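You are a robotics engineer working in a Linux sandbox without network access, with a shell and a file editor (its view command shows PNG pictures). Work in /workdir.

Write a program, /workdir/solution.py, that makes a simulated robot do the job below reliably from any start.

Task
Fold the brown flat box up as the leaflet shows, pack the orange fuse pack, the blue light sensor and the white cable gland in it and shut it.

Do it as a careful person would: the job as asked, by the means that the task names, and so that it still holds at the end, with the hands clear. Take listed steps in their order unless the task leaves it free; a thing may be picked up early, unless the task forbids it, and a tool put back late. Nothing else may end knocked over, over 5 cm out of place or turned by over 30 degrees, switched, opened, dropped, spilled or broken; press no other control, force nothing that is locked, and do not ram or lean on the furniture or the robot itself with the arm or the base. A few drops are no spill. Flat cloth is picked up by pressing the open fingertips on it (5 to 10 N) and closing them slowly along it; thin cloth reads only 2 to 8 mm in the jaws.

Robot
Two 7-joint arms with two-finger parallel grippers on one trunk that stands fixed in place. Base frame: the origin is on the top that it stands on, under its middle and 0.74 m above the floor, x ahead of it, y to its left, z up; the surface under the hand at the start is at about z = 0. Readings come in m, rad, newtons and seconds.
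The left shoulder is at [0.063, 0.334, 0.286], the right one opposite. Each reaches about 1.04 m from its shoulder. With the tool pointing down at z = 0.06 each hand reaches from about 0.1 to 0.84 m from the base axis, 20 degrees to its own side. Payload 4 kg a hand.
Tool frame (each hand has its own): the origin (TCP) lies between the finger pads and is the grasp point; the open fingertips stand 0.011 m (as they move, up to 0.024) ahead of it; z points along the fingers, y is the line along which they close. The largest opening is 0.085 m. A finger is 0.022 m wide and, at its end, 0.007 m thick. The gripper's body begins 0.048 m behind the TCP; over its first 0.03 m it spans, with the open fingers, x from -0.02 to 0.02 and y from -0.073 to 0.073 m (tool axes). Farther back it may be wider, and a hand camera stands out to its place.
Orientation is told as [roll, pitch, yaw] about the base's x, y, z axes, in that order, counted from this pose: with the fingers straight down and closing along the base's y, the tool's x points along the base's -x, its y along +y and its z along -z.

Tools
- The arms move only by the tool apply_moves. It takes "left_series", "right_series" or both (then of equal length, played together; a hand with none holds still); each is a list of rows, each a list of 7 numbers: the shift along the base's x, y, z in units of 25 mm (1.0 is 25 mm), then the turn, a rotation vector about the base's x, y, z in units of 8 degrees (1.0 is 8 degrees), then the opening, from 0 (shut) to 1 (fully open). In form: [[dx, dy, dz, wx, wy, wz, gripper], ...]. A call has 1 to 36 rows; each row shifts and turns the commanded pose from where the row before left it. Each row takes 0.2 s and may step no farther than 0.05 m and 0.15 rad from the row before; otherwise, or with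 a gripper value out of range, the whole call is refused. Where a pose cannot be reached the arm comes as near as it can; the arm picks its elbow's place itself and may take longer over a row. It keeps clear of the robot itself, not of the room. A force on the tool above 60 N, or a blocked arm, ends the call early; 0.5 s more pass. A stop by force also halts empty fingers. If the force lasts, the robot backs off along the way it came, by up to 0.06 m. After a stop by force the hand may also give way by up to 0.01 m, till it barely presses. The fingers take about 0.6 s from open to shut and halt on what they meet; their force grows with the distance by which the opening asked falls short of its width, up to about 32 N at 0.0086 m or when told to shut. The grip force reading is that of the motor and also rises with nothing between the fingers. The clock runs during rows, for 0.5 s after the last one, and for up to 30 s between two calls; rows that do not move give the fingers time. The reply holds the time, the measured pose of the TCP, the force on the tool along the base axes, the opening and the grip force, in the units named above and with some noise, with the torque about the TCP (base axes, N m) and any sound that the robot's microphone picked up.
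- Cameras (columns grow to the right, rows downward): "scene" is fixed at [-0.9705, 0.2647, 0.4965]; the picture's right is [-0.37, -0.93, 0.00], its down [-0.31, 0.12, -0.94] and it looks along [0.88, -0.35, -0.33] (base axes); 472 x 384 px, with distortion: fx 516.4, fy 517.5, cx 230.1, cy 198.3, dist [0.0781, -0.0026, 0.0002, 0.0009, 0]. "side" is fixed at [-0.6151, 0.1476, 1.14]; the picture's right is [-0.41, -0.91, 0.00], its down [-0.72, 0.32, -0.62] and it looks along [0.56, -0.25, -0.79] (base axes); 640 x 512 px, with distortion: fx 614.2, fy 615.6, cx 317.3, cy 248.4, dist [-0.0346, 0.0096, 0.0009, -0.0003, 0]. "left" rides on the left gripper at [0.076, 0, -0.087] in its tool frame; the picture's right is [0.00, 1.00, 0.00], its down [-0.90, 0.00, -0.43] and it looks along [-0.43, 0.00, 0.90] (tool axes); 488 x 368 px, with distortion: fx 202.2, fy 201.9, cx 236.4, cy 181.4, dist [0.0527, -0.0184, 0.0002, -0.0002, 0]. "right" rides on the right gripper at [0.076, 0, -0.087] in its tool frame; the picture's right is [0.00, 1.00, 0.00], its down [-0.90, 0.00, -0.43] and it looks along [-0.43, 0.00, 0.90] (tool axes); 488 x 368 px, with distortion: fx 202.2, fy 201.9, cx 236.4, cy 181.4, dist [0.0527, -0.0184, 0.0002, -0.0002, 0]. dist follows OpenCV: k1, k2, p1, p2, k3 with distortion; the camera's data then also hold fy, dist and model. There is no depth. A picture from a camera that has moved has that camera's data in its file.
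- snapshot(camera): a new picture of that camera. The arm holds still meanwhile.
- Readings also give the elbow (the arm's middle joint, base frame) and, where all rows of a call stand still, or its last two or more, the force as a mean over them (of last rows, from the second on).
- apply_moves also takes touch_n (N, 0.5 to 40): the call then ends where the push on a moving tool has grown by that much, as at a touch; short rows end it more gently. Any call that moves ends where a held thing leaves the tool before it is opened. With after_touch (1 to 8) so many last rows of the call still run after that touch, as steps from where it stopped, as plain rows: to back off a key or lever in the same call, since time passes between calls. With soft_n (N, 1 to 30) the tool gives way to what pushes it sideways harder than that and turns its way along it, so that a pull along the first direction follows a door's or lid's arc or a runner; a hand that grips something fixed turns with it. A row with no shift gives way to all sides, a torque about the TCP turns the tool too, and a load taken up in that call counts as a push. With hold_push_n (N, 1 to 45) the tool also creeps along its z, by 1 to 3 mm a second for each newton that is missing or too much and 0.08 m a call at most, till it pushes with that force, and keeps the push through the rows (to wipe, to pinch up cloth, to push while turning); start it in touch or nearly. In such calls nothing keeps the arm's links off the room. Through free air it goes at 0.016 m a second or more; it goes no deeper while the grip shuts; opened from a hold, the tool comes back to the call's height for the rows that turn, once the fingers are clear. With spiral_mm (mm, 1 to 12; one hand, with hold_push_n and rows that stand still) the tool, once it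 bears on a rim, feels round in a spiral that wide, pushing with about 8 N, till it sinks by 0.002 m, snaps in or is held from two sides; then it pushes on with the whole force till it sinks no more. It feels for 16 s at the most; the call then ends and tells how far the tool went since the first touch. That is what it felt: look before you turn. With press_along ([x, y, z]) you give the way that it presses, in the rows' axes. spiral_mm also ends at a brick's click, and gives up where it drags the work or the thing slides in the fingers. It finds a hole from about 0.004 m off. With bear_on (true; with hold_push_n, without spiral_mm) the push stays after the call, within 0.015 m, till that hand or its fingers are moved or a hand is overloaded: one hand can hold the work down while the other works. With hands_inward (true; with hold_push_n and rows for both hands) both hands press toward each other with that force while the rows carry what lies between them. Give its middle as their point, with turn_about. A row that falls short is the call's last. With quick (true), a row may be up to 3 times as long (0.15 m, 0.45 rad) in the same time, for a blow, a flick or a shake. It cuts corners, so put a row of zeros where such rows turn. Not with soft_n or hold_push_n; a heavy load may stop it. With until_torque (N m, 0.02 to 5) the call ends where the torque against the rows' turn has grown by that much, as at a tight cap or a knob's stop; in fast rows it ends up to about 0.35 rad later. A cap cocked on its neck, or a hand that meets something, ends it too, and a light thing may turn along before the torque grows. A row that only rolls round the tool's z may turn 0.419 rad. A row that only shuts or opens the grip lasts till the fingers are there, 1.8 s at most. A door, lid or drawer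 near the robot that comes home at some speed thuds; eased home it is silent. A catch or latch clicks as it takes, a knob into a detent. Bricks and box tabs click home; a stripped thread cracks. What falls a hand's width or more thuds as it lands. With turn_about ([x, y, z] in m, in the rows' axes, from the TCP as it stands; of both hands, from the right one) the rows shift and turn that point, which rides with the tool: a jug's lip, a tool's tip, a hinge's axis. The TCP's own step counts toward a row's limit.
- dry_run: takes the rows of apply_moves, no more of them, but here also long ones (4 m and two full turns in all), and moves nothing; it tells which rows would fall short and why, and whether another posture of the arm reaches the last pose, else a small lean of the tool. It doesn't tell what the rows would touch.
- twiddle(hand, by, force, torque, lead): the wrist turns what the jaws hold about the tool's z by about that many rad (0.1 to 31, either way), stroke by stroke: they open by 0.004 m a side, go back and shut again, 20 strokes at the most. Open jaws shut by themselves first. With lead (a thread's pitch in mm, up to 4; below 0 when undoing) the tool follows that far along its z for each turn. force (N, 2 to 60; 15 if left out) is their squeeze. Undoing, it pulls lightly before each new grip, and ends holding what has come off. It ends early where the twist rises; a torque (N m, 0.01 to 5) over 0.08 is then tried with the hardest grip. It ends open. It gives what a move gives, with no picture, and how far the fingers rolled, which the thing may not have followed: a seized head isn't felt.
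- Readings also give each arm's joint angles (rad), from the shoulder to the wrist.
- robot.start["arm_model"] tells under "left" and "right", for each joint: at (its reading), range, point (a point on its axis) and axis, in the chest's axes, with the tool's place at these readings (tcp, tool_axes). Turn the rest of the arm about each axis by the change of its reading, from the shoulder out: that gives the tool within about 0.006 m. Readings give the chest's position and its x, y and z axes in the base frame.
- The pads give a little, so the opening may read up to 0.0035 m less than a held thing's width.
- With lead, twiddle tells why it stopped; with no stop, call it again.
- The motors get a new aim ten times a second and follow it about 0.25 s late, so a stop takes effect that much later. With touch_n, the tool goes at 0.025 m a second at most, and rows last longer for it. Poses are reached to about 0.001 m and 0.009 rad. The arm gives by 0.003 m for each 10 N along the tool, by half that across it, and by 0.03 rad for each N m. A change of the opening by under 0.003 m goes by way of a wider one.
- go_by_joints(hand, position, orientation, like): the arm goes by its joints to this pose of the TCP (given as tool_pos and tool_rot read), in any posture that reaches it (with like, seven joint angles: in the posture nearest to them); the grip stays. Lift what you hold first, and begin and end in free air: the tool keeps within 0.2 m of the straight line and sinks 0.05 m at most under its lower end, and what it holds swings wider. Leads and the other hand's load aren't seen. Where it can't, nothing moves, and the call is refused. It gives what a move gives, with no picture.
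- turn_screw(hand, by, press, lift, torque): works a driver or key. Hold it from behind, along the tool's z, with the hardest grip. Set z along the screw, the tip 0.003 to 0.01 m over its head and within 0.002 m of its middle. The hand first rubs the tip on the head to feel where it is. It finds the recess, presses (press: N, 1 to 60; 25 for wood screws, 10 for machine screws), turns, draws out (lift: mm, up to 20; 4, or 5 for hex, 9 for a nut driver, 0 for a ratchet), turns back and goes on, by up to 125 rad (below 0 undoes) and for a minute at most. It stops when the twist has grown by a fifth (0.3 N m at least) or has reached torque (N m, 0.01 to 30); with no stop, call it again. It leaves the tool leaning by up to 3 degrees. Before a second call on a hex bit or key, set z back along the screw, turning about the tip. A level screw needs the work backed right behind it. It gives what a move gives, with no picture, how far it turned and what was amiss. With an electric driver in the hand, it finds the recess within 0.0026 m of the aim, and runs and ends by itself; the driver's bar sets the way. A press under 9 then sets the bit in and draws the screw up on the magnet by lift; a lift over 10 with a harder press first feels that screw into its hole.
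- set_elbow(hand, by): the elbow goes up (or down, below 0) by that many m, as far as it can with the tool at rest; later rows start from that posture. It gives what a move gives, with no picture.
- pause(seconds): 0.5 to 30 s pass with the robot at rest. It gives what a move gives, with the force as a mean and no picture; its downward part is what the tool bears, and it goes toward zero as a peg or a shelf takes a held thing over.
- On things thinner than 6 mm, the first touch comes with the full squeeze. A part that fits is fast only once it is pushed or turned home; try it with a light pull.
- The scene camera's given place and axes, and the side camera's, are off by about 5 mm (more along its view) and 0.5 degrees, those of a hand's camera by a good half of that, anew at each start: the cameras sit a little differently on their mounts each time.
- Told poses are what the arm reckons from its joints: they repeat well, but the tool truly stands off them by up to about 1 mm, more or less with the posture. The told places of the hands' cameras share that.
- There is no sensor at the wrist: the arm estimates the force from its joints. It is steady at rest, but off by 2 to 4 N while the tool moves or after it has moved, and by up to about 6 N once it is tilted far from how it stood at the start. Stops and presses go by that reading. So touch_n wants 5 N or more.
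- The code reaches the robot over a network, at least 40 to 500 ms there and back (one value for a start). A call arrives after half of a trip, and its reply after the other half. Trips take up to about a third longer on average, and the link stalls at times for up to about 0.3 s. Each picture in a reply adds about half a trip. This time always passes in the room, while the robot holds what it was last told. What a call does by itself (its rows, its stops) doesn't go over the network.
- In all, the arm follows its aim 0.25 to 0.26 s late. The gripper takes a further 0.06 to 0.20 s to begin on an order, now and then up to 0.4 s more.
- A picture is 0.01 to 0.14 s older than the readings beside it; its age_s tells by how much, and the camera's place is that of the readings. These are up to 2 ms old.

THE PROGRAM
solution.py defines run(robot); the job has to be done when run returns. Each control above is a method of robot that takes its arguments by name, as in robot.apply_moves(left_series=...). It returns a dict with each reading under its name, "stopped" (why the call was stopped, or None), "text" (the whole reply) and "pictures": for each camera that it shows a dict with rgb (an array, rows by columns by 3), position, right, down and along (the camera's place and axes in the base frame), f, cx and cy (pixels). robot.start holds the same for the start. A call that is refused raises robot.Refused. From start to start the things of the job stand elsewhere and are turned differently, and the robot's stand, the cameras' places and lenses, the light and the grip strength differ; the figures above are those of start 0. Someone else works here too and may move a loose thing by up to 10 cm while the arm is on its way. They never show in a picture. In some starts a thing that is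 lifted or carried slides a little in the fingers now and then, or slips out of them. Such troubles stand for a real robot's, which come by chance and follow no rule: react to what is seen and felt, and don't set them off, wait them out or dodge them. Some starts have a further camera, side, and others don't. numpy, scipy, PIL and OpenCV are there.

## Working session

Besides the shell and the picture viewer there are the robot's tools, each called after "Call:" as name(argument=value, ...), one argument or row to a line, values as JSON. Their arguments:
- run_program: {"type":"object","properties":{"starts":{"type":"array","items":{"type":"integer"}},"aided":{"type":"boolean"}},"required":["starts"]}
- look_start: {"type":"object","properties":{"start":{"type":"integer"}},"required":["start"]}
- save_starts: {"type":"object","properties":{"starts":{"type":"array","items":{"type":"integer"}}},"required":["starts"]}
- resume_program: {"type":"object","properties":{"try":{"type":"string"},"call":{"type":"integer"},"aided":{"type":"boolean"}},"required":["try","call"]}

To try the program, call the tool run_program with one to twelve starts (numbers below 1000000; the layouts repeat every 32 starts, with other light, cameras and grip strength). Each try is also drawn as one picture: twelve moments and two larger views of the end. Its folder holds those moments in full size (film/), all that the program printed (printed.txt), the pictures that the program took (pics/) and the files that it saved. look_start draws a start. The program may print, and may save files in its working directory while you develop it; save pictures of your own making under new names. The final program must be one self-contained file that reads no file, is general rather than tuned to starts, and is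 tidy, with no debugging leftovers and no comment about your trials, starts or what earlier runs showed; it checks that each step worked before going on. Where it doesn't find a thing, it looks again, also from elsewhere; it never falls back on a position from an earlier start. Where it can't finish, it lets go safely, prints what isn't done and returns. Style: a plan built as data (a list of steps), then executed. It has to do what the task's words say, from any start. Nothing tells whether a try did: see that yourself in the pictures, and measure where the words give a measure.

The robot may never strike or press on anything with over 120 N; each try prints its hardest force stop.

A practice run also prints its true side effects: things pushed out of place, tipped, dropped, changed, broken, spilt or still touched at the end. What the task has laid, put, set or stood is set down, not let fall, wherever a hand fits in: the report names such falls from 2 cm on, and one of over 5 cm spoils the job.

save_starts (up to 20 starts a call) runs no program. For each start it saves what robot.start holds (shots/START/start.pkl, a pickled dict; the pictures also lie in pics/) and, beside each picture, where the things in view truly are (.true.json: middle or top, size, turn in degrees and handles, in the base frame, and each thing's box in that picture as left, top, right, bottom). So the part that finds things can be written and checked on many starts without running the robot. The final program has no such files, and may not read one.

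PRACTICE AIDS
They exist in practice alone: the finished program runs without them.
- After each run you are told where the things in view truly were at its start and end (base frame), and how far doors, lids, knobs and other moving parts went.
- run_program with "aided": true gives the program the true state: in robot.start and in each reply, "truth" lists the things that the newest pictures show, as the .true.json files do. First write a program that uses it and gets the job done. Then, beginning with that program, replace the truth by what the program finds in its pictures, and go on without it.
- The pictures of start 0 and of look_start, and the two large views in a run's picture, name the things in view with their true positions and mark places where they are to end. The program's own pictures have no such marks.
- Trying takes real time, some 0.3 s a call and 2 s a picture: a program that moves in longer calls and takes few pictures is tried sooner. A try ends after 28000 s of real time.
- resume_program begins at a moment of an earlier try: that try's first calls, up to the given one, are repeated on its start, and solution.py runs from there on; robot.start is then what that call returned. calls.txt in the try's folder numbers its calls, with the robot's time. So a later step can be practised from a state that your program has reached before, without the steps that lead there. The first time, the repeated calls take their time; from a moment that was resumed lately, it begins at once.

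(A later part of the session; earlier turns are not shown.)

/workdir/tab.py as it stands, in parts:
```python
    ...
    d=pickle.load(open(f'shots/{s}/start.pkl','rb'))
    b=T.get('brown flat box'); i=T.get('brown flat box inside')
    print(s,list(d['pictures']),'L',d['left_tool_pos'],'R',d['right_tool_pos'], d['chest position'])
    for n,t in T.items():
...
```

View /workdir/pics/leaf0.png

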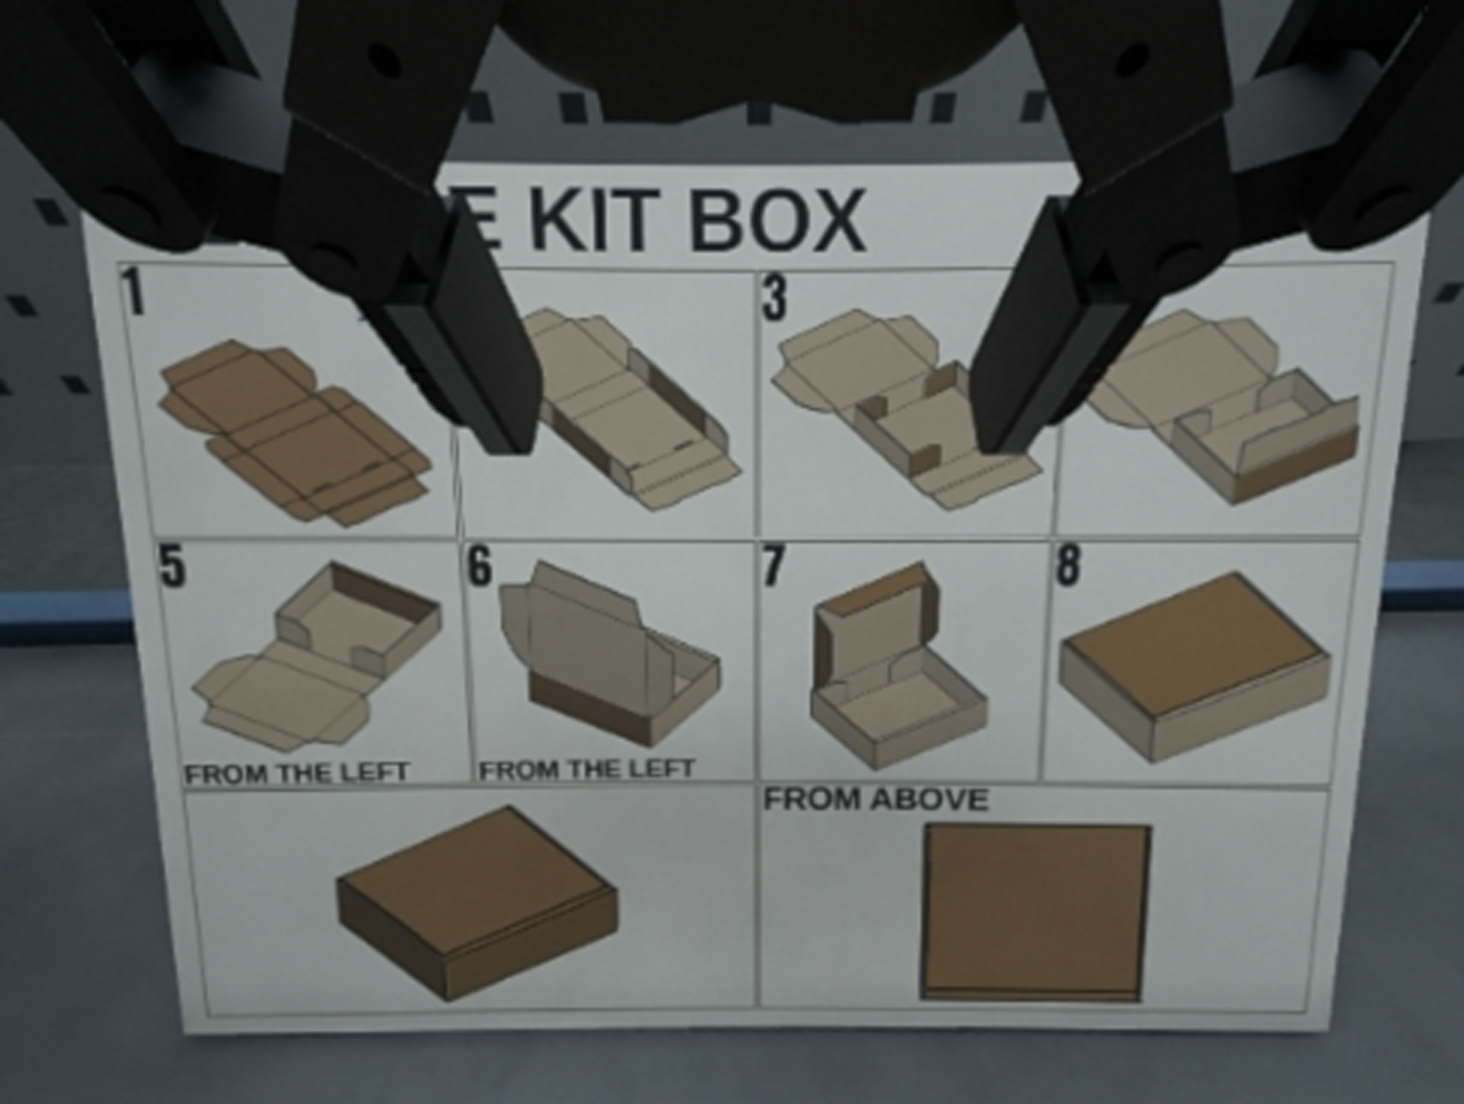

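```bash
cd /workdir; pip list 2>/dev/null | head -40; which gcc g++ cc; cat > dev.py <<'E'
import numpy as np, time, os, pickle, json, cv2
from scipy.spatial.transform import Rotation as Rot
np.set_printoptions(precision=4,suppress=True,linewidth=160)
R0=np.diag([-1.,1,-1])
def Rof(rpy): return Rot.from_euler('xyz',rpy).as_matrix()@R0
def rot(ax,deg):
    ax=np.array(ax,float); return Rot.from_rotvec(ax/np.linalg.norm(ax)*np.radians(deg)).as_matrix()
X,Y,Z=np.eye(3)
def tip(w): return 0.011+np.sqrt(0.0575**2-(0.037-(0.085-w)/2)**2)-0.044
def frame(z,y):
    z=np.array(z,float);z/=np.linalg.norm(z);y=np.array(y,float);y=y-z*(y@z);y/=np.linalg.norm(y)
    return np.array([np.cross(y,z),y,z]).T
class D:
    def __init__(s,robot):
        s.r=robot; s.last=robot.start; s.T={}; s.n=0
        s.cmd={h:[*s.pose(h),min(0.085,s.last[h+'_gripper_width'])] for h in('left','right')}
        s.note(robot.start)
    def note(s,r):
        t=r.get('truth') or []
        if isinstance(t,dict): t=t.get('things',t)
        for x in t: s.T[x['name'].replace('brown flat box','').strip() or 'box']=x
        s.seen=[x['name'].replace('brown flat box','').strip() or 'box' for x in t]
    def pose(s,h): return np.array(s.last[h+'_tool_pos']),Rof(s.last[h+'_tool_rot'])
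    def force(s,h): return np.array(s.last[h+'_wrist_force'])
    def boxframe(s):
        b=s.T['box']; s.o=np.array([*b['centre'][:2],0.]); s.B=rot(Z,b['yaw'])
    def W(s,p): return s.o+s.B@np.array(p,float)
    def L(s,p): return s.B.T@(np.array(p)-s.o)
    def rows(s,h,way,v=0.045,w=0.14):
        p,R,g=s.cmd[h]; out=[]
        for q,Q,gg in way:
            gg=g if gg is None else gg
            d=np.array(q)-p; r=Rot.from_matrix(Q@R.T).as_rotvec()
            n=int(max(1,np.ceil(np.linalg.norm(d)/v),np.ceil(np.linalg.norm(r)/w)))
            for i in range(n): out.append([*map(float,d/n/0.025),*map(float,np.degrees(r)/n/8),float(np.clip((g+(gg-g)*(i+1)/n)/0.085,0,1))])
            p,R,g=np.array(q,float),Q,gg
        return out,[p,R,g]
    def path(s,h,way,v=0.045,w=0.14,tag='',**k):
        rows,end=s.rows(h,way,v,w)
        for i in range(0,len(rows),36):
            s.last=s.r.apply_moves(**{h+'_series':rows[i:i+36]},**k); s.n+=1; s.note(s.last)
            odd=[l for l in s.last['text'].split('\n') if not l.startswith(('left_','right_','chest','clock')) and 'joints allow' not in l]
            if s.last['stopped'] or odd: print('   !!',s.last['stopped'],odd)
            if s.last['stopped'] or any('reach' in l for l in odd):
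                end=[*s.pose(h),end[2]]; break
        s.cmd[h]=end; s.show(h,tag)
        return s.last
    def show(s,h,tag=''):
        p,R=s.pose(h)
        print(f"#{s.n} t{s.last['clock']} {tag} {h[0]} p",s.L(p),'err',np.round(1000*s.B.T@(p-s.cmd[h][0]),1),'F',np.round(s.B.T@s.force(h),1),'w',s.last[h+'_gripper_width'],s.last[h+'_grip_force'])
    def go(s,h,p,R=None,g=None,**k): return s.path(h,[(p,s.cmd[h][1] if R is None else R,g)],**k)
    def joints(s,h,p,R,like=None):
        k={} if like is None else {'like':[float(x) for x in like]}
        s.last=s.r.go_by_joints(hand=h,position=[float(x) for x in p],orientation=[float(x) for x in Rot.from_matrix(R@R0).as_euler('xyz')],**k); s.n+=1
        s.cmd[h]=[np.array(p),R,s.cmd[h][2]]; s.show(h,'joints'); print('    q',s.last[h+'_joint angles'])
    def snap(s,c,ang=True):
        r=s.r.snapshot(camera=c); s.n+=1; s.note(r)
        if ang: s.angles()
        return r['pictures'][c]
    def angles(s):
        b=s.T['box']
        print('     box',np.round(1000*s.L(b['centre'])),b['yaw'],b['tilt'],{k:s.T[k]['now'] for k in s.seen if 'now' in s.T[k]})
E
cat > solution.py <<'E'
import sys; sys.path.insert(0,'/workdir')
from dev import *
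def run(robot):
    d=D(robot); d.boxframe(); h='right'
    print(type(robot.start['truth']))
    pics=[]
    # camera straight down: tool pitched by 25.5 deg
    for (x,y,z) in [(0,-0.08,0.22),(0,0.06,0.22),(0.03,0.18,0.22),(0.07,-0.12,0.14),(-0.07,-0.12,0.14),(0.08,0.08,0.14),(0.06,0.25,0.14)]:
        R=rot(Y,-20)@R0 if False else rot(Y,20)@R0
        cam=d.W([x,y,z])+[0.03,0,0]
        d.go(h,cam-R@[0.076,0,-0.087],R,0.085)
        pics.append(d.snap(h))
    pickle.dump((pics,d.T),open('geo.pkl','wb'))
    d.go(h,d.W([0,0,0.1]),R0,0.0)
    d.go(h,d.W([0,0,0.035]),R0,0.0)
    for z in (0.030,0.028,0.027,0.026,0.025,0.024,0.023):
        d.go(h,d.W([0,0,z]),R0,0.0)
    for i in range(3): d.go(h,d.W([0,0,z]),R0,0.0)
    print(d.last['text'])
    d.go(h,d.W([0.05,0,z]),R0,0.0,v=0.01); d.angles()
    d.go(h,d.W([0.05,0,0.1]),R0,0.0); d.angles()
    d.snap('side')
E
```

```text
which: no gcc in (/usr/local/sbin:/usr/local/bin:/usr/sbin:/usr/bin:/sbin:/bin)
which: no g++ in (/usr/local/sbin:/usr/local/bin:/usr/sbin:/usr/bin:/sbin:/bin)
which: no cc in (/usr/local/sbin:/usr/local/bin:/usr/sbin:/usr/bin:/sbin:/bin)
```

Call:
run_program(
  starts=[25],
  aided=true,
)

```text
start 25: the program ran to its end; ended at 25 s after 29 calls; force stops 0; side effects: none; picture: runs/004_start25/film.png
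truly, at the start (base frame, m): brown flat box middle [0.39, -0.37, 0.002], turned 49.0 degrees; orange fuse pack middle [0.325, -0.593, 0.009], turned 94.0 degrees; brown flat box inside top [0.389, -0.369, 0.003], turned 49.0 degrees; blue light sensor middle [0.48, -0.689, 0.009], turned -156.0 degrees; white cable gland middle [0.6, -0.504, 0.01], turned -40.0 degrees; brown flat box left front ear middle [0.392, -0.533, 0.002], turned to -0.0 degrees (shut 90.0, open 0.0); brown flat box right lid wing middle [0.302, -0.147, 0.002], turned to 0.0 degrees (shut 90.0, open 0.0); brown flat box inner wall middle [0.515, -0.478, 0.002], turned to -0.0 degrees (shut 90.0, open 0.0); leaflet middle [0.569, -0.18, 0.133], turned -44.0 degrees; brown flat box wall top middle [0.494, -0.459, 0.002], turned to -0.0 degrees (shut 90.0, open 0.0); brown flat box right back ear middle [0.389, -0.208, 0.002], turned to 0.0 degrees (shut 90.0, open 0.0); brown flat box front wall middle [0.472, -0.44, 0.002], turned to -0.0 degrees (shut 90.0, open 0.0); brown flat box left side middle [0.311, -0.463, 0.002], turned to 0.0 degrees (shut 90.0, open 0.0); brown flat box lid middle [0.232, -0.234, 0.002], turned to 0.0 degrees (shut 90.0, open 0.0); brown flat box lid flap middle [0.158, -0.17, 0.002], turned to 0.0 degrees (shut 90.0, open 0.0); brown flat box right side middle [0.47, -0.278, 0.002], turned to 0.0 degrees (shut 90.0, open 0.0)
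truly, at the end (base frame, m): brown flat box middle [0.408, -0.352, 0.002], turned 49.0 degrees; orange fuse pack middle [0.325, -0.593, 0.009], turned 94.0 degrees; brown flat box inside top [0.407, -0.351, 0.003], turned 49.0 degrees; blue light sensor middle [0.48, -0.689, 0.009], turned -156.0 degrees; white cable gland middle [0.6, -0.504, 0.01], turned -40.0 degrees; brown flat box right side middle [0.489, -0.26, 0.002], turned to 0.1 degrees (shut 90.0, open 0.0); brown flat box back wall middle [0.327, -0.281, 0.002], turned to -0.0 degrees (shut 90.0, open 0.0); brown flat box front wall middle [0.488, -0.423, 0.002], turned to 0.0 degrees (shut 90.0, open 0.0); brown flat box wall top middle [0.51, -0.442, 0.002], turned to 0.0 degrees (shut 90.0, open 0.0); brown flat box right back ear middle [0.408, -0.19, 0.002], turned to 0.1 degrees (shut 90.0, open 0.0); brown flat box right front ear middle [0.569, -0.331, 0.002], turned to 0.1 degrees (shut 90.0, open 0.0); brown flat box left side middle [0.327, -0.443, 0.002], turned to 0.1 degrees (shut 90.0, open 0.0); brown flat box inner wall middle [0.531, -0.46, 0.002], turned to 0.0 degrees (shut 90.0, open 0.0); brown flat box left back ear middle [0.247, -0.373, 0.002], turned to 0.1 degrees (shut 90.0, open 0.0); brown flat box left front ear middle [0.408, -0.514, 0.002], turned to 0.0 degrees (shut 90.0, open 0.0); leaflet middle [0.574, -0.174, 0.133], turned -43.0 degrees
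truly, parts that move: brown flat box left front ear turns from 90 (shut) to 0 (open) degrees: -0 at the start, -0 to -0 on the way, 0 at the end; brown flat box right lid wing turns from 90 (shut) to 0 (open) degrees: 0 at the start, 0 to 0 on the way, 0 at the end; brown flat box inner wall turns from 90 (shut) to 0 (open) degrees: -0 at the start, -0 to -0 on the way, 0 at the end; brown flat box wall top turns from 90 (shut) to 0 (open) degrees: -0 at the start, -0 to -0 on the way, 0 at the end; brown flat box right back ear turns from 90 (shut) to 0 (open) degrees: 0 at the start, 0 to 0.1 on the way, 0.1 at the end; brown flat box front wall turns from 90 (shut) to 0 (open) degrees: -0 at the start, -0 to -0 on the way, 0 at the end; brown flat box left side turns from 90 (shut) to 0 (open) degrees: 0 at the start, 0 to 0.1 on the way, 0.1 at the end; brown flat box lid turns from 90 (shut) to 0 (open) degrees: 0 at the start, 0 to 0 on the way, -0 at the end
16.8  r p [ 0.0001 -0.0002  0.0268] err [ 0.1 -0.2 -0.2] F [-0.   1.6  2.3] w 0.0 20.0
#20 t17.6  r p [-0.     -0.0001  0.0267] err [-0.  -0.1  0.7] F [-0.2  1.7  4.5] w 0.0 20.2
#21 t18.3  r p [-0.     -0.0001  0.0267] err [-0.  -0.1  1.7] F [-0.2  2.2  7.5] w 0.0 19.7
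#22 t19.1  r p [-0.     -0.0001  0.0266] err [-0.  -0.1  2.6] F [-0.5  2.9 10.1] w 0.0 20.0
#23 t19.9  r p [-0.     -0.0001  0.0266] err [-0.  -0.1  3.6] F [-1.1  3.1 12.7] w 0.0 19.7
#24 t20.6  r p [-0.     -0.0001  0.0266] err [-0.  -0.1  3.6] F [-1.1  3.1 12.8] w 0.0 20.3
#25 t21.4  r p [-0.     -0.0001  0.0266] err [-0.  -0.1  3.6] F [-1.   3.3 12.6] w 0.0 20.2
#26 t22.1  r p [-0.     -0.0001  0.0266] err [-0.  -0.1  3.6] F [-1.2  3.1 12.8] w 0.0 20.1
clock: 22.1
left_tool_pos: [0.3724, -0.0519, 0.258]
left_tool_rot: [0.0, 0.0, 0.0]
left_wrist_force: [-0.1, 0.6, 0.8]
left_mean force: [-0.3, 0.56, 0.49]
left_torque: [-0.09, 0.06, -0.04]
left_gripper_width: 0.0853
left_grip_force: 0.1
left_joint angles: [0.787, 0.483, -0.152, 1.388, 0.073, 1.276, 2.199]
left_elbow: [0.2008, 0.1958, 0.659]
right_tool_pos: [0.3901, -0.3701, 0.0266]
right_tool_rot: [0.002, 0.004, 0.002]
right_wrist_force: [-3.1, 1.1, 12.8]
right_mean force: [-3.07, 1.34, 12.79]
right_torque: [-0.08, -0.33, 0.0]
right_gripper_width: 0.0
right_grip_force: 20.1
right_joint angles: [0.332, 0.663, 0.634, 2.246, -0.869, 0.499, -2.143]
right_elbow: [0.31, -0.2511, 0.615]
right joints allow a turn about the tool's z of: [1.047, -6.283]
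chest position: [-0.0, -0.0002, 0.2858]
chest axes: [[1.0, 0.0, 0.0001], [0.0, 1.0, -0.0001], [-0.0001, 0.0001, 1.0]]
#27 t23.9  r p [ 0.0483 -0.0012  0.0267] err [-1.7 -1.2  3.7] F [-6.6  1.4  8.2] w 0.0 20.0
     box [25. -2.  2.] 49.0 0 {'right side': 0.1, 'back wall': 0.0, 'front wall': 0.0, 'wall top': 0.0, 'left side': 0.1, 'right back ear': 0.1, 'right front ear': 0.1, 'inner wall': 0.0, 'left back ear': 0.1, 'left front ear': 0.0, 'lid': -0.0}
#28 t25.0  r p [ 0.0506 -0.0003  0.0992] err [ 0.6 -0.3 -0.8] F [-0.1  1.5 -1. ] w 0.0 24.1
     box [25. -2.  2.] 49.0 0 {'right side': 0.1, 'back wall': -0.0, 'front wall': 0.0, 'wall top': 0.0, 'right back ear': 0.1, 'right front ear': 0.1, 'left side': 0.1, 'inner wall': 0.0, 'left back ear': 0.1, 'left front ear': 0.0}
     box [25. -2.  2.] 49.0 0 {'right side': 0.1, 'back wall': -0.0, 'front wall': 0.0, 'wall top': 0.0, 'right back ear': 0.1, 'right front ear': 0.1, 'left side': 0.1, 'inner wall': 0.0, 'left back ear': 0.1, 'left front ear': 0.0}
```

```bash
cd /workdir; cat > vis.py <<'E'
import numpy as np, cv2, pickle, json
from dev import *
def project(c,P):
    Q=(P-c['position'])@np.array([c['right'],c['down'],c['along']]).T
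    z=np.maximum(Q[...,2],1e-6); x=Q[...,0]/z; y=Q[...,1]/z
    k1,k2,p1,p2,k3=c['dist']; r2=np.minimum(x*x+y*y,3); k=1+k1*r2+k2*r2*r2+k3*r2**3
    return np.stack([c['f']*(x*k+2*p1*x*y+p2*(r2+2*x*x))+c['cx'],c['fy']*(y*k+p1*(r2+2*y*y)+2*p2*x*y)+c['cy']],-1)
def rect(c,o,B,xr,yr,z,res):
    xs=np.arange(xr[0],xr[1],res); ys=np.arange(yr[1],yr[0],-res)
    G=np.stack([*np.meshgrid(xs,ys),np.full((len(ys),len(xs)),z)],-1)@B.T+o
    uv=project(c,G).astype(np.float32)
    return cv2.remap(c['rgb'][...,::-1].copy(),uv[...,0],uv[...,1],cv2.INTER_CUBIC)
def grid(im,xr,yr,res,step=0.02):
    im=im.copy()
    for x in np.arange(np.ceil(xr[0]/step)*step,xr[1],step):
        for y in np.arange(np.ceil(yr[0]/step)*step,yr[1],step):
            cv2.drawMarker(im,(int(round((x-xr[0])/res)),int(round((yr[1]-y)/res))),(255,0,0),0,5)
        cv2.putText(im,f'{x*1000:.0f}',(int((x-xr[0])/res)-10,12),0,0.4,(0,255,255))
    for y in np.arange(np.ceil(yr[0]/step)*step,yr[1],step): cv2.putText(im,f'{y*1000:.0f}',(0,int((yr[1]-y)/res)+4),0,0.4,(0,255,255))
    return im
E
python3 -c "
from vis import *
pics,T=pickle.load(open('runs/004_start25/geo.pkl','rb'))
o=np.array([*T['box']['centre'][:2],0]);B=rot(Z,T['box']['yaw'])
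for k,t in T.items():
    if 'pivot' in t: print(k,'c',np.round(1000*B.T@(t['centre']-o),1),'piv',np.round(1000*B.T@(t['pivot']-o),1),np.round(B.T@t['axis'],2),[np.round(1000*B.T@(h-o)) for h in t.get('handles',[])],t['shut_open'])
xr=(-0.17,0.17)
cv2.imwrite('pics/a.png',grid(rect(pics[0],o,B,xr,(-0.21,0.04),0.003,0.00025),xr,(-0.21,0.04),0.00025))
cv2.imwrite('pics/b.png',grid(rect(pics[2],o,B,xr,(0.05,0.35),0.003,0.00025),xr,(0.05,0.35),0.00025))
"
```

```text
left front ear c [-121.7 -108.4    2. ] piv [-121.8  -79.4    2. ] [-1.   -0.01  0.  ] [array([-111., -131.,    2.])] [90.0, 0.0]
right lid wing c [110.6 212.7   2. ] piv [ 91.2 209.1   2. ] [ 0.01 -1.    0.  ] [array([126., 225.,   2.])] [90.0, 0.0]
inner wall c [   0.5 -165.2    2. ] piv [   0.9 -139.7    2. ] [-1.   -0.01  0.  ] [array([   1., -182.,    2.])] [90.0, 0.0]
wall top c [   1.1 -136.9    2. ] piv [   0.6 -133.3    2. ] [-1.   -0.01  0.  ] [] [90.0, 0.0]
right back ear c [121.6 107.    2. ] piv [122.5  78.6   2. ] [1.   0.01 0.  ] [array([117., 129.,   2.])] [90.0, 0.0]
front wall c [   1.  -107.8    2. ] piv [  0.7 -81.6   2. ] [-1.   -0.01  0.  ] [] [90.0, 0.0]
left side c [-122.    -1.4    2. ] piv [-96.4  -0.3   2. ] [-0.01  1.    0.  ] [] [90.0, 0.0]
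lid c [ -1.  208.5   2. ] piv [ -0.7 131.9   2. ] [1.   0.01 0.  ] [] [90.0, 0.0]
lid flap c [ -1.3 306.3   2. ] piv [ -1.3 285.    2. ] [1.   0.01 0.  ] [array([ -1., 320.,   2.])] [90.0, 0.0]
right side c [121.9  -0.    2. ] piv [96.4  0.3  2. ] [ 0.01 -1.    0.  ] [] [90.0, 0.0]
right front ear c [ 122.9 -107.8    2. ] piv [123.5 -78.1   2. ] [-1.   -0.01  0.  ] [array([ 118., -130.,    2.])] [90.0, 0.0]
back wall c [ -0.3 107.1   2. ] piv [-0.  80.8  2. ] [1.   0.01 0.  ] [] [90.0, 0.0]
left back ear c [-122.3  105.7    2. ] piv [-122.9   77.4    2. ] [1.   0.01 0.  ] [array([-112.,  128.,    2.])] [90.0, 0.0]
left lid wing c [-112.1  211.3    2. ] piv [-92.5 208.5   2. ] [-0.01  1.    0.  ] [array([-128.,  223.,    2.])] [90.0, 0.0]
```

View /workdir/pics/a.png

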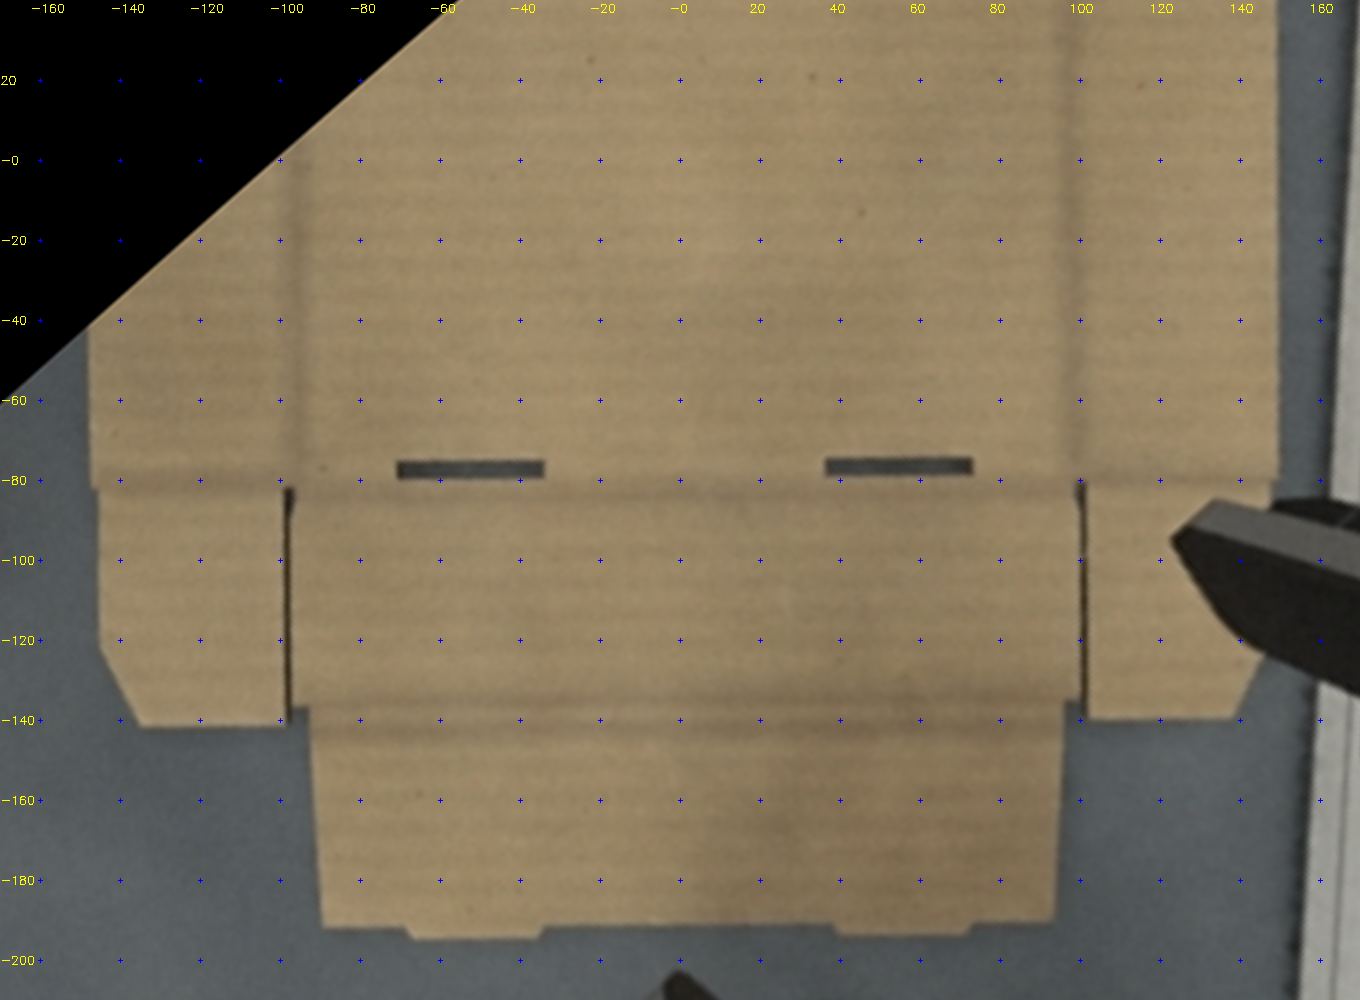

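View /workdir/pics/b.png

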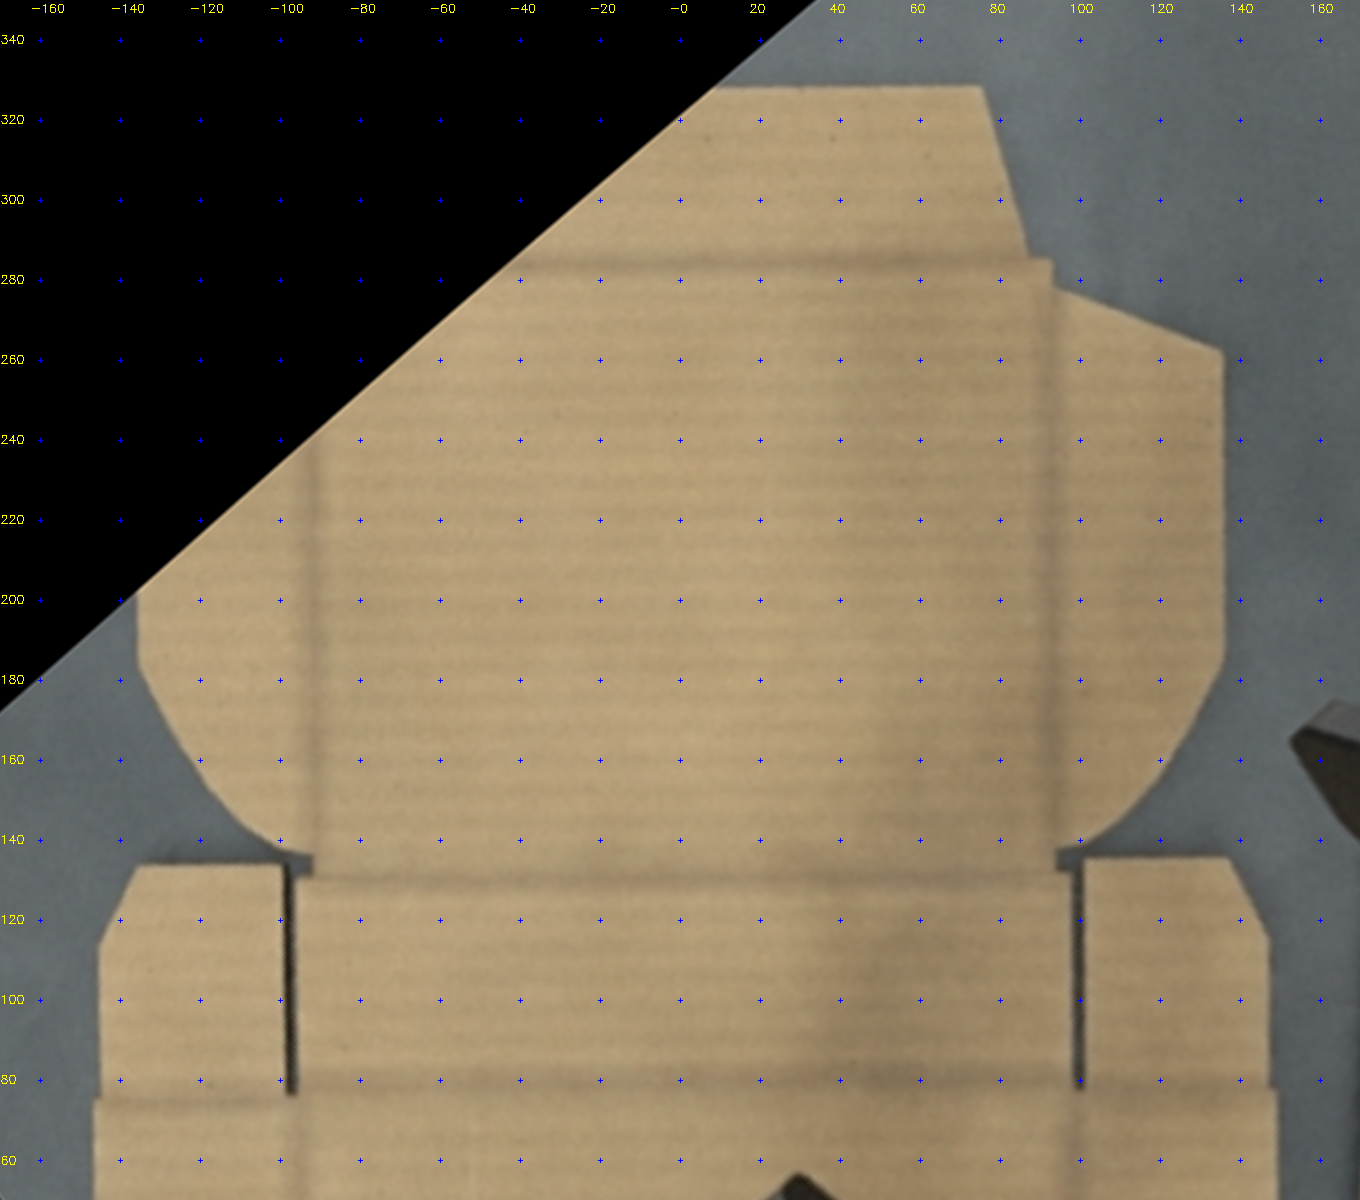

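```bash
cd /workdir; python3 - <<'E'
from dev import *
import glob
acc={}
for s in range(32):
    T={}
    for f in glob.glob(f'shots/{s}/pics/*.true.json'):
        for t in json.load(open(f))['things']: T[t['name']]=t
    o=np.array([*T['brown flat box']['centre'][:2],0]);B=rot(Z,T['brown flat box']['yaw'])
    for k,t in T.items():
        if 'pivot' in t: acc.setdefault(k,[]).append(np.r_[B.T@(t['pivot']-o),B.T@(t['centre']-o)]*1000)
for k,v in acc.items(): print(k,len(v),np.round(np.mean(v,0),1))
E
cat >> dev.py <<'E'
def pinch(d,hinge,u,a,az,phi,w,sgn=1):
    """A's inner tip corner at hinge+a*u, height az; phi>0 raises B (outer finger). mm, deg"""
    u=np.array(u,float); c,s_=np.cos(np.radians(phi)),np.sin(np.radians(phi))
    y=u*c+Z*s_; z=-Z*c+u*s_; w=w/1000
    p=np.array(hinge,float)/1000+u*a/1000+Z*az/1000+y*w/2-z*tip(w)
    return d.W(p),d.B@frame(z,y*sgn),w
E
cat > solution.py <<'E'
import sys; sys.path.insert(0,'/workdir')
from dev import *
def run(robot):
    d=D(robot); d.boxframe(); h='right'
    H=(-96.5,0,0);u=-X
    P=lambda a,az,phi,w: pinch(d,H,u,a,az,phi,w,-1)
    d.path(h,[P(-6,100,0,70)]); d.path(h,[P(-6,10,-2.3,70)]); d.snap('side');
    d.path(h,[P(-6,0,-2.3,70)],v=0.005,tag='press'); d.snap(h)
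    d.path(h,[P(-6,0,-2.3,62),P(-6,0,-2.3,55),P(-6,0,-2.3,55)],tag='close'); d.angles()
    for phi in (2,6,12,18,25):
        d.path(h,[P(-6,7*np.sin(np.radians(phi)),phi,55)],w=0.04,tag=f'phi{phi}'); d.angles()
    d.snap(h); d.snap('side')
    d.path(h,[P(-6,3,25,70)]*3,tag='open'); d.angles()
E
```

```text
brown flat box inner wall 31 [  -0.1 -139.4    2.    -0.1 -164.6    2. ]
brown flat box right front ear 28 [ 122.5  -78.2    2.   121.8 -107.6    2. ]
brown flat box wall top 31 [  -0.1 -132.6    2.    -0.  -136.2    2. ]
brown flat box front wall 31 [  -0.1  -81.6    2.    -0.1 -107.3    2. ]
brown flat box right lid wing 18 [ 92.2 209.3   2.  112.1 212.4   2. ]
brown flat box right back ear 23 [122.9  78.    2.  122.1 106.6   2. ]
brown flat box right side 28 [ 96.5  -0.1   2.  122.2  -0.2   2. ]
brown flat box left front ear 30 [-122.8  -78.1    2.  -122.1 -107.4    2. ]
brown flat box left side 25 [ -96.6    0.1    2.  -122.2    0.2    2. ]
brown flat box back wall 20 [  0.1  81.7   2.    0.1 107.2   2. ]
brown flat box lid 5 [  0.3 132.4   2.    0.1 209.    2. ]
brown flat box left back ear 10 [-122.8   78.3    2.  -122.1  106.7    2. ]
brown flat box left lid wing 4 [ -91.8  209.2    2.  -111.6  212.2    2. ]
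brown flat box lid flap 3 [ -1.6 285.3   2.   -1.9 306.5   2. ]
```

Call:
run_program(
  starts=[25],
  aided=true,
)

```text
start 25: the program ran to its end; ended at 13 s after 14 calls; force stops 0; side effects: kit box is still touched; picture: runs/005_start25/film.png
truly, at the start (base frame, m): brown flat box middle [0.39, -0.37, 0.002], turned 49.0 degrees; orange fuse pack middle [0.325, -0.593, 0.009], turned 94.0 degrees; brown flat box inside top [0.389, -0.369, 0.003], turned 49.0 degrees; blue light sensor middle [0.48, -0.689, 0.009], turned -156.0 degrees; white cable gland middle [0.6, -0.504, 0.01], turned -40.0 degrees; brown flat box left front ear middle [0.392, -0.533, 0.002], turned to -0.0 degrees (shut 90.0, open 0.0); brown flat box right lid wing middle [0.302, -0.147, 0.002], turned to 0.0 degrees (shut 90.0, open 0.0); brown flat box inner wall middle [0.515, -0.478, 0.002], turned to -0.0 degrees (shut 90.0, open 0.0); leaflet middle [0.569, -0.18, 0.133], turned -44.0 degrees; brown flat box wall top middle [0.494, -0.459, 0.002], turned to -0.0 degrees (shut 90.0, open 0.0); brown flat box right back ear middle [0.389, -0.208, 0.002], turned to 0.0 degrees (shut 90.0, open 0.0); brown flat box front wall middle [0.472, -0.44, 0.002], turned to -0.0 degrees (shut 90.0, open 0.0); brown flat box left side middle [0.311, -0.463, 0.002], turned to 0.0 degrees (shut 90.0, open 0.0); brown flat box lid middle [0.232, -0.234, 0.002], turned to 0.0 degrees (shut 90.0, open 0.0); brown flat box lid flap middle [0.158, -0.17, 0.002], turned to 0.0 degrees (shut 90.0, open 0.0); brown flat box right side middle [0.47, -0.278, 0.002], turned to 0.0 degrees (shut 90.0, open 0.0)
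truly, at the end (base frame, m): brown flat box middle [0.394, -0.365, 0.002], turned 50.0 degrees; orange fuse pack middle [0.325, -0.593, 0.009], turned 94.0 degrees; brown flat box inside top [0.393, -0.364, 0.003], turned 50.0 degrees; blue light sensor middle [0.48, -0.689, 0.009], turned -156.0 degrees; white cable gland middle [0.6, -0.504, 0.01], turned -40.0 degrees; brown flat box left side middle [0.315, -0.458, 0.002], turned to 0.2 degrees (shut 90.0, open 0.0); brown flat box left back ear middle [0.234, -0.389, 0.002], turned to 0.2 degrees (shut 90.0, open 0.0); brown flat box left front ear middle [0.397, -0.528, 0.002], turned to 0.0 degrees (shut 90.0, open 0.0); brown flat box back wall middle [0.312, -0.296, 0.002], turned to 0.0 degrees (shut 90.0, open 0.0); brown flat box front wall middle [0.476, -0.434, 0.002], turned to 0.1 degrees (shut 90.0, open 0.0); brown flat box wall top middle [0.498, -0.453, 0.002], turned to -0.0 degrees (shut 90.0, open 0.0); brown flat box inner wall middle [0.519, -0.472, 0.002], turned to -0.0 degrees (shut 90.0, open 0.0); brown flat box left lid wing middle [0.16, -0.312, 0.002], turned to 0.0 degrees (shut 90.0, open 0.0); brown flat box lid middle [0.235, -0.229, 0.002], turned to -0.0 degrees (shut 90.0, open 0.0); brown flat box right side middle [0.473, -0.272, 0.002], turned to 0.0 degrees (shut 90.0, open 0.0); brown flat box right back ear middle [0.392, -0.203, 0.002], turned to 0.1 degrees (shut 90.0, open 0.0)
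truly, parts that move: brown flat box left front ear turns from 90 (shut) to 0 (open) degrees: -0 at the start, -0 to -0 on the way, 0 at the end; brown flat box right lid wing turns from 90 (shut) to 0 (open) degrees: 0 at the start, 0 to 0 on the way, 0 at the end; brown flat box inner wall turns from 90 (shut) to 0 (open) degrees: -0 at the start, -0 to -0 on the way, -0 at the end; brown flat box wall top turns from 90 (shut) to 0 (open) degrees: -0 at the start, -0 to -0 on the way, -0 at the end; brown flat box right back ear turns from 90 (shut) to 0 (open) degrees: 0 at the start, 0 to 0.1 on the way, 0.1 at the end; brown flat box front wall turns from 90 (shut) to 0 (open) degrees: -0 at the start, -0 to 0.2 on the way, 0.1 at the end; brown flat box left side turns from 90 (shut) to 0 (open) degrees: 0 at the start, 0 to 0.2 on the way, 0.2 at the end; brown flat box lid turns from 90 (shut) to 0 (open) degrees: 0 at the start, -0.1 to 0 on the way, -0 at the end
phi2 r p [-0.1188 -0.0004  0.0216] err [0. 0. 0.] F [0.6 0.2 0.2] w 0.0549 0.0
     box [6. 0. 2.] 50.0 0 {'left side': 0.2, 'left back ear': 0.2, 'left front ear': 0.0, 'back wall': 0.0, 'front wall': 0.1, 'wall top': -0.0, 'inner wall': -0.0, 'left lid wing': 0.0, 'lid': -0.0, 'right side': 0.0, 'right back ear': 0.1}
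#8 t8.0 phi6 r p [-0.1149 -0.0003  0.025 ] err [ 0.9 -0.3  1.4] F [0.5 1.5 4.7] w 0.0556 0.7
     box [6. 0. 2.] 50.0 0 {'left side': 0.2, 'left back ear': 0.2, 'left front ear': 0.0, 'back wall': 0.0, 'front wall': 0.1, 'wall top': -0.0, 'inner wall': -0.0, 'left lid wing': 0.0, 'lid': -0.0, 'right side': 0.0, 'right back ear': 0.1}
#9 t9.1 phi12 r p [-0.1131 -0.0005  0.0283] err [ 0.1 -0.5  1.4] F [1.5 0.9 4.4] w 0.0551 0.4
     box [6. 0. 2.] 50.0 0 {'left side': 0.2, 'left back ear': 0.2, 'left front ear': 0.0, 'back wall': 0.0, 'front wall': 0.1, 'wall top': -0.0, 'inner wall': -0.0, 'left lid wing': 0.0, 'lid': -0.0, 'right side': 0.0, 'right back ear': 0.1}
#10 t10.3 phi18 r p [-0.1102 -0.0003  0.031 ] err [ 0.2 -0.3  1.2] F [2.8 0.  3. ] w 0.0551 0.9
     box [6. 0. 2.] 50.0 0 {'left side': 0.2, 'left back ear': 0.2, 'left front ear': 0.0, 'back wall': 0.0, 'front wall': 0.1, 'wall top': -0.0, 'inner wall': -0.0, 'left lid wing': 0.0, 'right side': 0.0, 'lid': -0.0, 'right back ear': 0.1}
#11 t11.6 phi25 r p [-0.1087 -0.0004  0.0314] err [-1.8 -0.4 -1.4] F [ 2.3 -0.2  3.1] w 0.0551 0.5
     box [6. 0. 2.] 50.0 0 {'left side': 0.2, 'left back ear': 0.2, 'left front ear': 0.0, 'back wall': 0.0, 'front wall': 0.1, 'wall top': -0.0, 'inner wall': -0.0, 'left lid wing': 0.0, 'right side': 0.0, 'lid': -0.0, 'right back ear': 0.1}
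     box [6. 0. 2.] 50.0 0 {'left side': 0.2, 'left back ear': 0.2, 'left front ear': 0.0, 'back wall': 0.0, 'front wall': 0.1, 'wall top': -0.0, 'inner wall': -0.0, 'left lid wing': 0.0, 'right side': 0.0, 'lid': -0.0, 'right back ear': 0.1}
     box [6. 0. 2.] 50.0 0 {'left side': 0.2, 'left back ear': 0.2, 'left front ear': 0.0, 'back wall': 0.0, 'front wall': 0.1, 'wall top': -0.0, 'inner wall': -0.0, 'left lid wing': 0.0, 'right side': 0.0, 'lid': -0.0, 'right back ear': 0.1}
#14 t13.0 open r p [-0.1167 -0.0006  0.0314] err [-1.4 -0.6 -1.2] F [2.1 0.1 2.8] w 0.0707 1.3
     box [6. 0. 2.] 50.0 0 {'left side': 0.2, 'left back ear': 0.2, 'left front ear': 0.0, 'back wall': 0.0, 'front wall': 0.1, 'wall top': -0.0, 'inner wall': -0.0, 'left lid wing': 0.0, 'lid': -0.0, 'right side': 0.0, 'right back ear': 0.1}
```

```bash
cd /workdir; cat > lastlog <<'E'
#!/bin/bash
d=$(ls -d runs/* | tail -1); echo $d; sed -e "s/'//g; s/right /R/g; s/left /L/g; s/front ear/fe/g; s/back ear/be/g; s/lid wing/wing/g" $d/printed.txt
E
chmod +x lastlog; ./lastlog
```

```text
runs/005_start25
#1 t1.9  r p [-0.126   0.0007  0.1159] err [-0.5  0.7 -0.5] F [-0.4  0.9 -0.9] w 0.0705 0.0
#2 t3.1  r p [-0.126  -0.0001  0.0243] err [ 0.1 -0.1 -0.6] F [1.  1.  0.4] w 0.0705 0.0
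     box [0. 0. 2.] 49.0 0 {Lside: 0.0, Lbe: 0.0, Lfe: -0.0, back wall: -0.0, front wall: -0.0, wall top: -0.0, inner wall: -0.0, Lwing: 0.0, lid: 0.0, Rside: 0.0, Rbe: 0.0}
#4 t4.3 press r p [-0.1264 -0.0007  0.0172] err [-0.2 -0.7  2.3] F [1.5 1.7 9.5] w 0.0712 3.2
     box [ 1. -1.  2.] 49.0 0 {Lside: 0.0, Lbe: 0.0, Lfe: 0.0, back wall: 0.0, front wall: 0.0, wall top: -0.0, inner wall: -0.0, Lwing: 0.0, lid: -0.0, Rside: 0.0, Rbe: 0.0}
#6 t5.8 close r p [-0.1206 -0.0009  0.0227] err [-1.8 -0.9  3.7] F [-4.8  0.6 13.4] w 0.0484 8.2
     box [ 4. -0.  2.] 49.0 0 {Lside: 0.2, Lbe: 0.2, Lfe: 0.0, back wall: 0.1, front wall: 0.2, wall top: -0.0, inner wall: -0.0, Lwing: 0.0, lid: -0.1, Rside: 0.0, Rbe: 0.1}
   !! stopped in row 1 (Rhand): the held thing Lthe tool; the commanded pose is now the measured one [stopped in row 1 (Rhand): the held thing Lthe tool; the commanded pose is now the measured one]
#7 t6.5 phi2 r p [-0.1188 -0.0004  0.0216] err [0. 0. 0.] F [0.6 0.2 0.2] w 0.0549 0.0
     box [6. 0. 2.] 50.0 0 {Lside: 0.2, Lbe: 0.2, Lfe: 0.0, back wall: 0.0, front wall: 0.1, wall top: -0.0, inner wall: -0.0, Lwing: 0.0, lid: -0.0, Rside: 0.0, Rbe: 0.1}
#8 t8.0 phi6 r p [-0.1149 -0.0003  0.025 ] err [ 0.9 -0.3  1.4] F [0.5 1.5 4.7] w 0.0556 0.7
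     box [6. 0. 2.] 50.0 0 {Lside: 0.2, Lbe: 0.2, Lfe: 0.0, back wall: 0.0, front wall: 0.1, wall top: -0.0, inner wall: -0.0, Lwing: 0.0, lid: -0.0, Rside: 0.0, Rbe: 0.1}
#9 t9.1 phi12 r p [-0.1131 -0.0005  0.0283] err [ 0.1 -0.5  1.4] F [1.5 0.9 4.4] w 0.0551 0.4
     box [6. 0. 2.] 50.0 0 {Lside: 0.2, Lbe: 0.2, Lfe: 0.0, back wall: 0.0, front wall: 0.1, wall top: -0.0, inner wall: -0.0, Lwing: 0.0, lid: -0.0, Rside: 0.0, Rbe: 0.1}
#10 t10.3 phi18 r p [-0.1102 -0.0003  0.031 ] err [ 0.2 -0.3  1.2] F [2.8 0.  3. ] w 0.0551 0.9
     box [6. 0. 2.] 50.0 0 {Lside: 0.2, Lbe: 0.2, Lfe: 0.0, back wall: 0.0, front wall: 0.1, wall top: -0.0, inner wall: -0.0, Lwing: 0.0, Rside: 0.0, lid: -0.0, Rbe: 0.1}
#11 t11.6 phi25 r p [-0.1087 -0.0004  0.0314] err [-1.8 -0.4 -1.4] F [ 2.3 -0.2  3.1] w 0.0551 0.5
     box [6. 0. 2.] 50.0 0 {Lside: 0.2, Lbe: 0.2, Lfe: 0.0, back wall: 0.0, front wall: 0.1, wall top: -0.0, inner wall: -0.0, Lwing: 0.0, Rside: 0.0, lid: -0.0, Rbe: 0.1}
     box [6. 0. 2.] 50.0 0 {Lside: 0.2, Lbe: 0.2, Lfe: 0.0, back wall: 0.0, front wall: 0.1, wall top: -0.0, inner wall: -0.0, Lwing: 0.0, Rside: 0.0, lid: -0.0, Rbe: 0.1}
     box [6. 0. 2.] 50.0 0 {Lside: 0.2, Lbe: 0.2, Lfe: 0.0, back wall: 0.0, front wall: 0.1, wall top: -0.0, inner wall: -0.0, Lwing: 0.0, Rside: 0.0, lid: -0.0, Rbe: 0.1}
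#14 t13.0 open r p [-0.1167 -0.0006  0.0314] err [-1.4 -0.6 -1.2] F [2.1 0.1 2.8] w 0.0707 1.3
     box [6. 0. 2.] 50.0 0 {Lside: 0.2, Lbe: 0.2, Lfe: 0.0, back wall: 0.0, front wall: 0.1, wall top: -0.0, inner wall: -0.0, Lwing: 0.0, lid: -0.0, Rside: 0.0, Rbe: 0.1}
```

```bash
cd /workdir; cat > sheet <<'E'
#!/usr/bin/env python3
import sys,glob,cv2,numpy as np
# sheet [cols] [scale] [pattern] [run]
cols=int(sys.argv[1]); sc=float(sys.argv[2]); pat=sys.argv[3] if len(sys.argv)>3 else '*'
d=sys.argv[4] if len(sys.argv)>4 else sorted(glob.glob('/workdir/runs/*'))[-1]
if not d.startswith('/'): d=glob.glob(f'/workdir/runs/{d}*')[0]
fs=sorted(f for p in pat.split(',') for f in glob.glob(f'{d}/pics/{p}.png') if '/000_' not in f or p.startswith('000'))
ims=[]
for f in fs:
    im=cv2.imread(f); im=cv2.resize(im,(int(488*sc),int(368*sc)),interpolation=cv2.INTER_CUBIC)
    cv2.putText(im,f.split('/')[-1][:-4],(4,16),0,0.55,(0,255,255),1); ims.append(im)
while len(ims)%cols: ims.append(np.zeros_like(ims[0]))
cv2.imwrite('/workdir/pics/s.png',np.vstack([np.hstack(ims[i:i+cols]) for i in range(0,len(ims),cols)])); print(d,len(fs))
E
chmod +x sheet; ./sheet 2 1.5
```

```text
/workdir/runs/005_start25 4
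```

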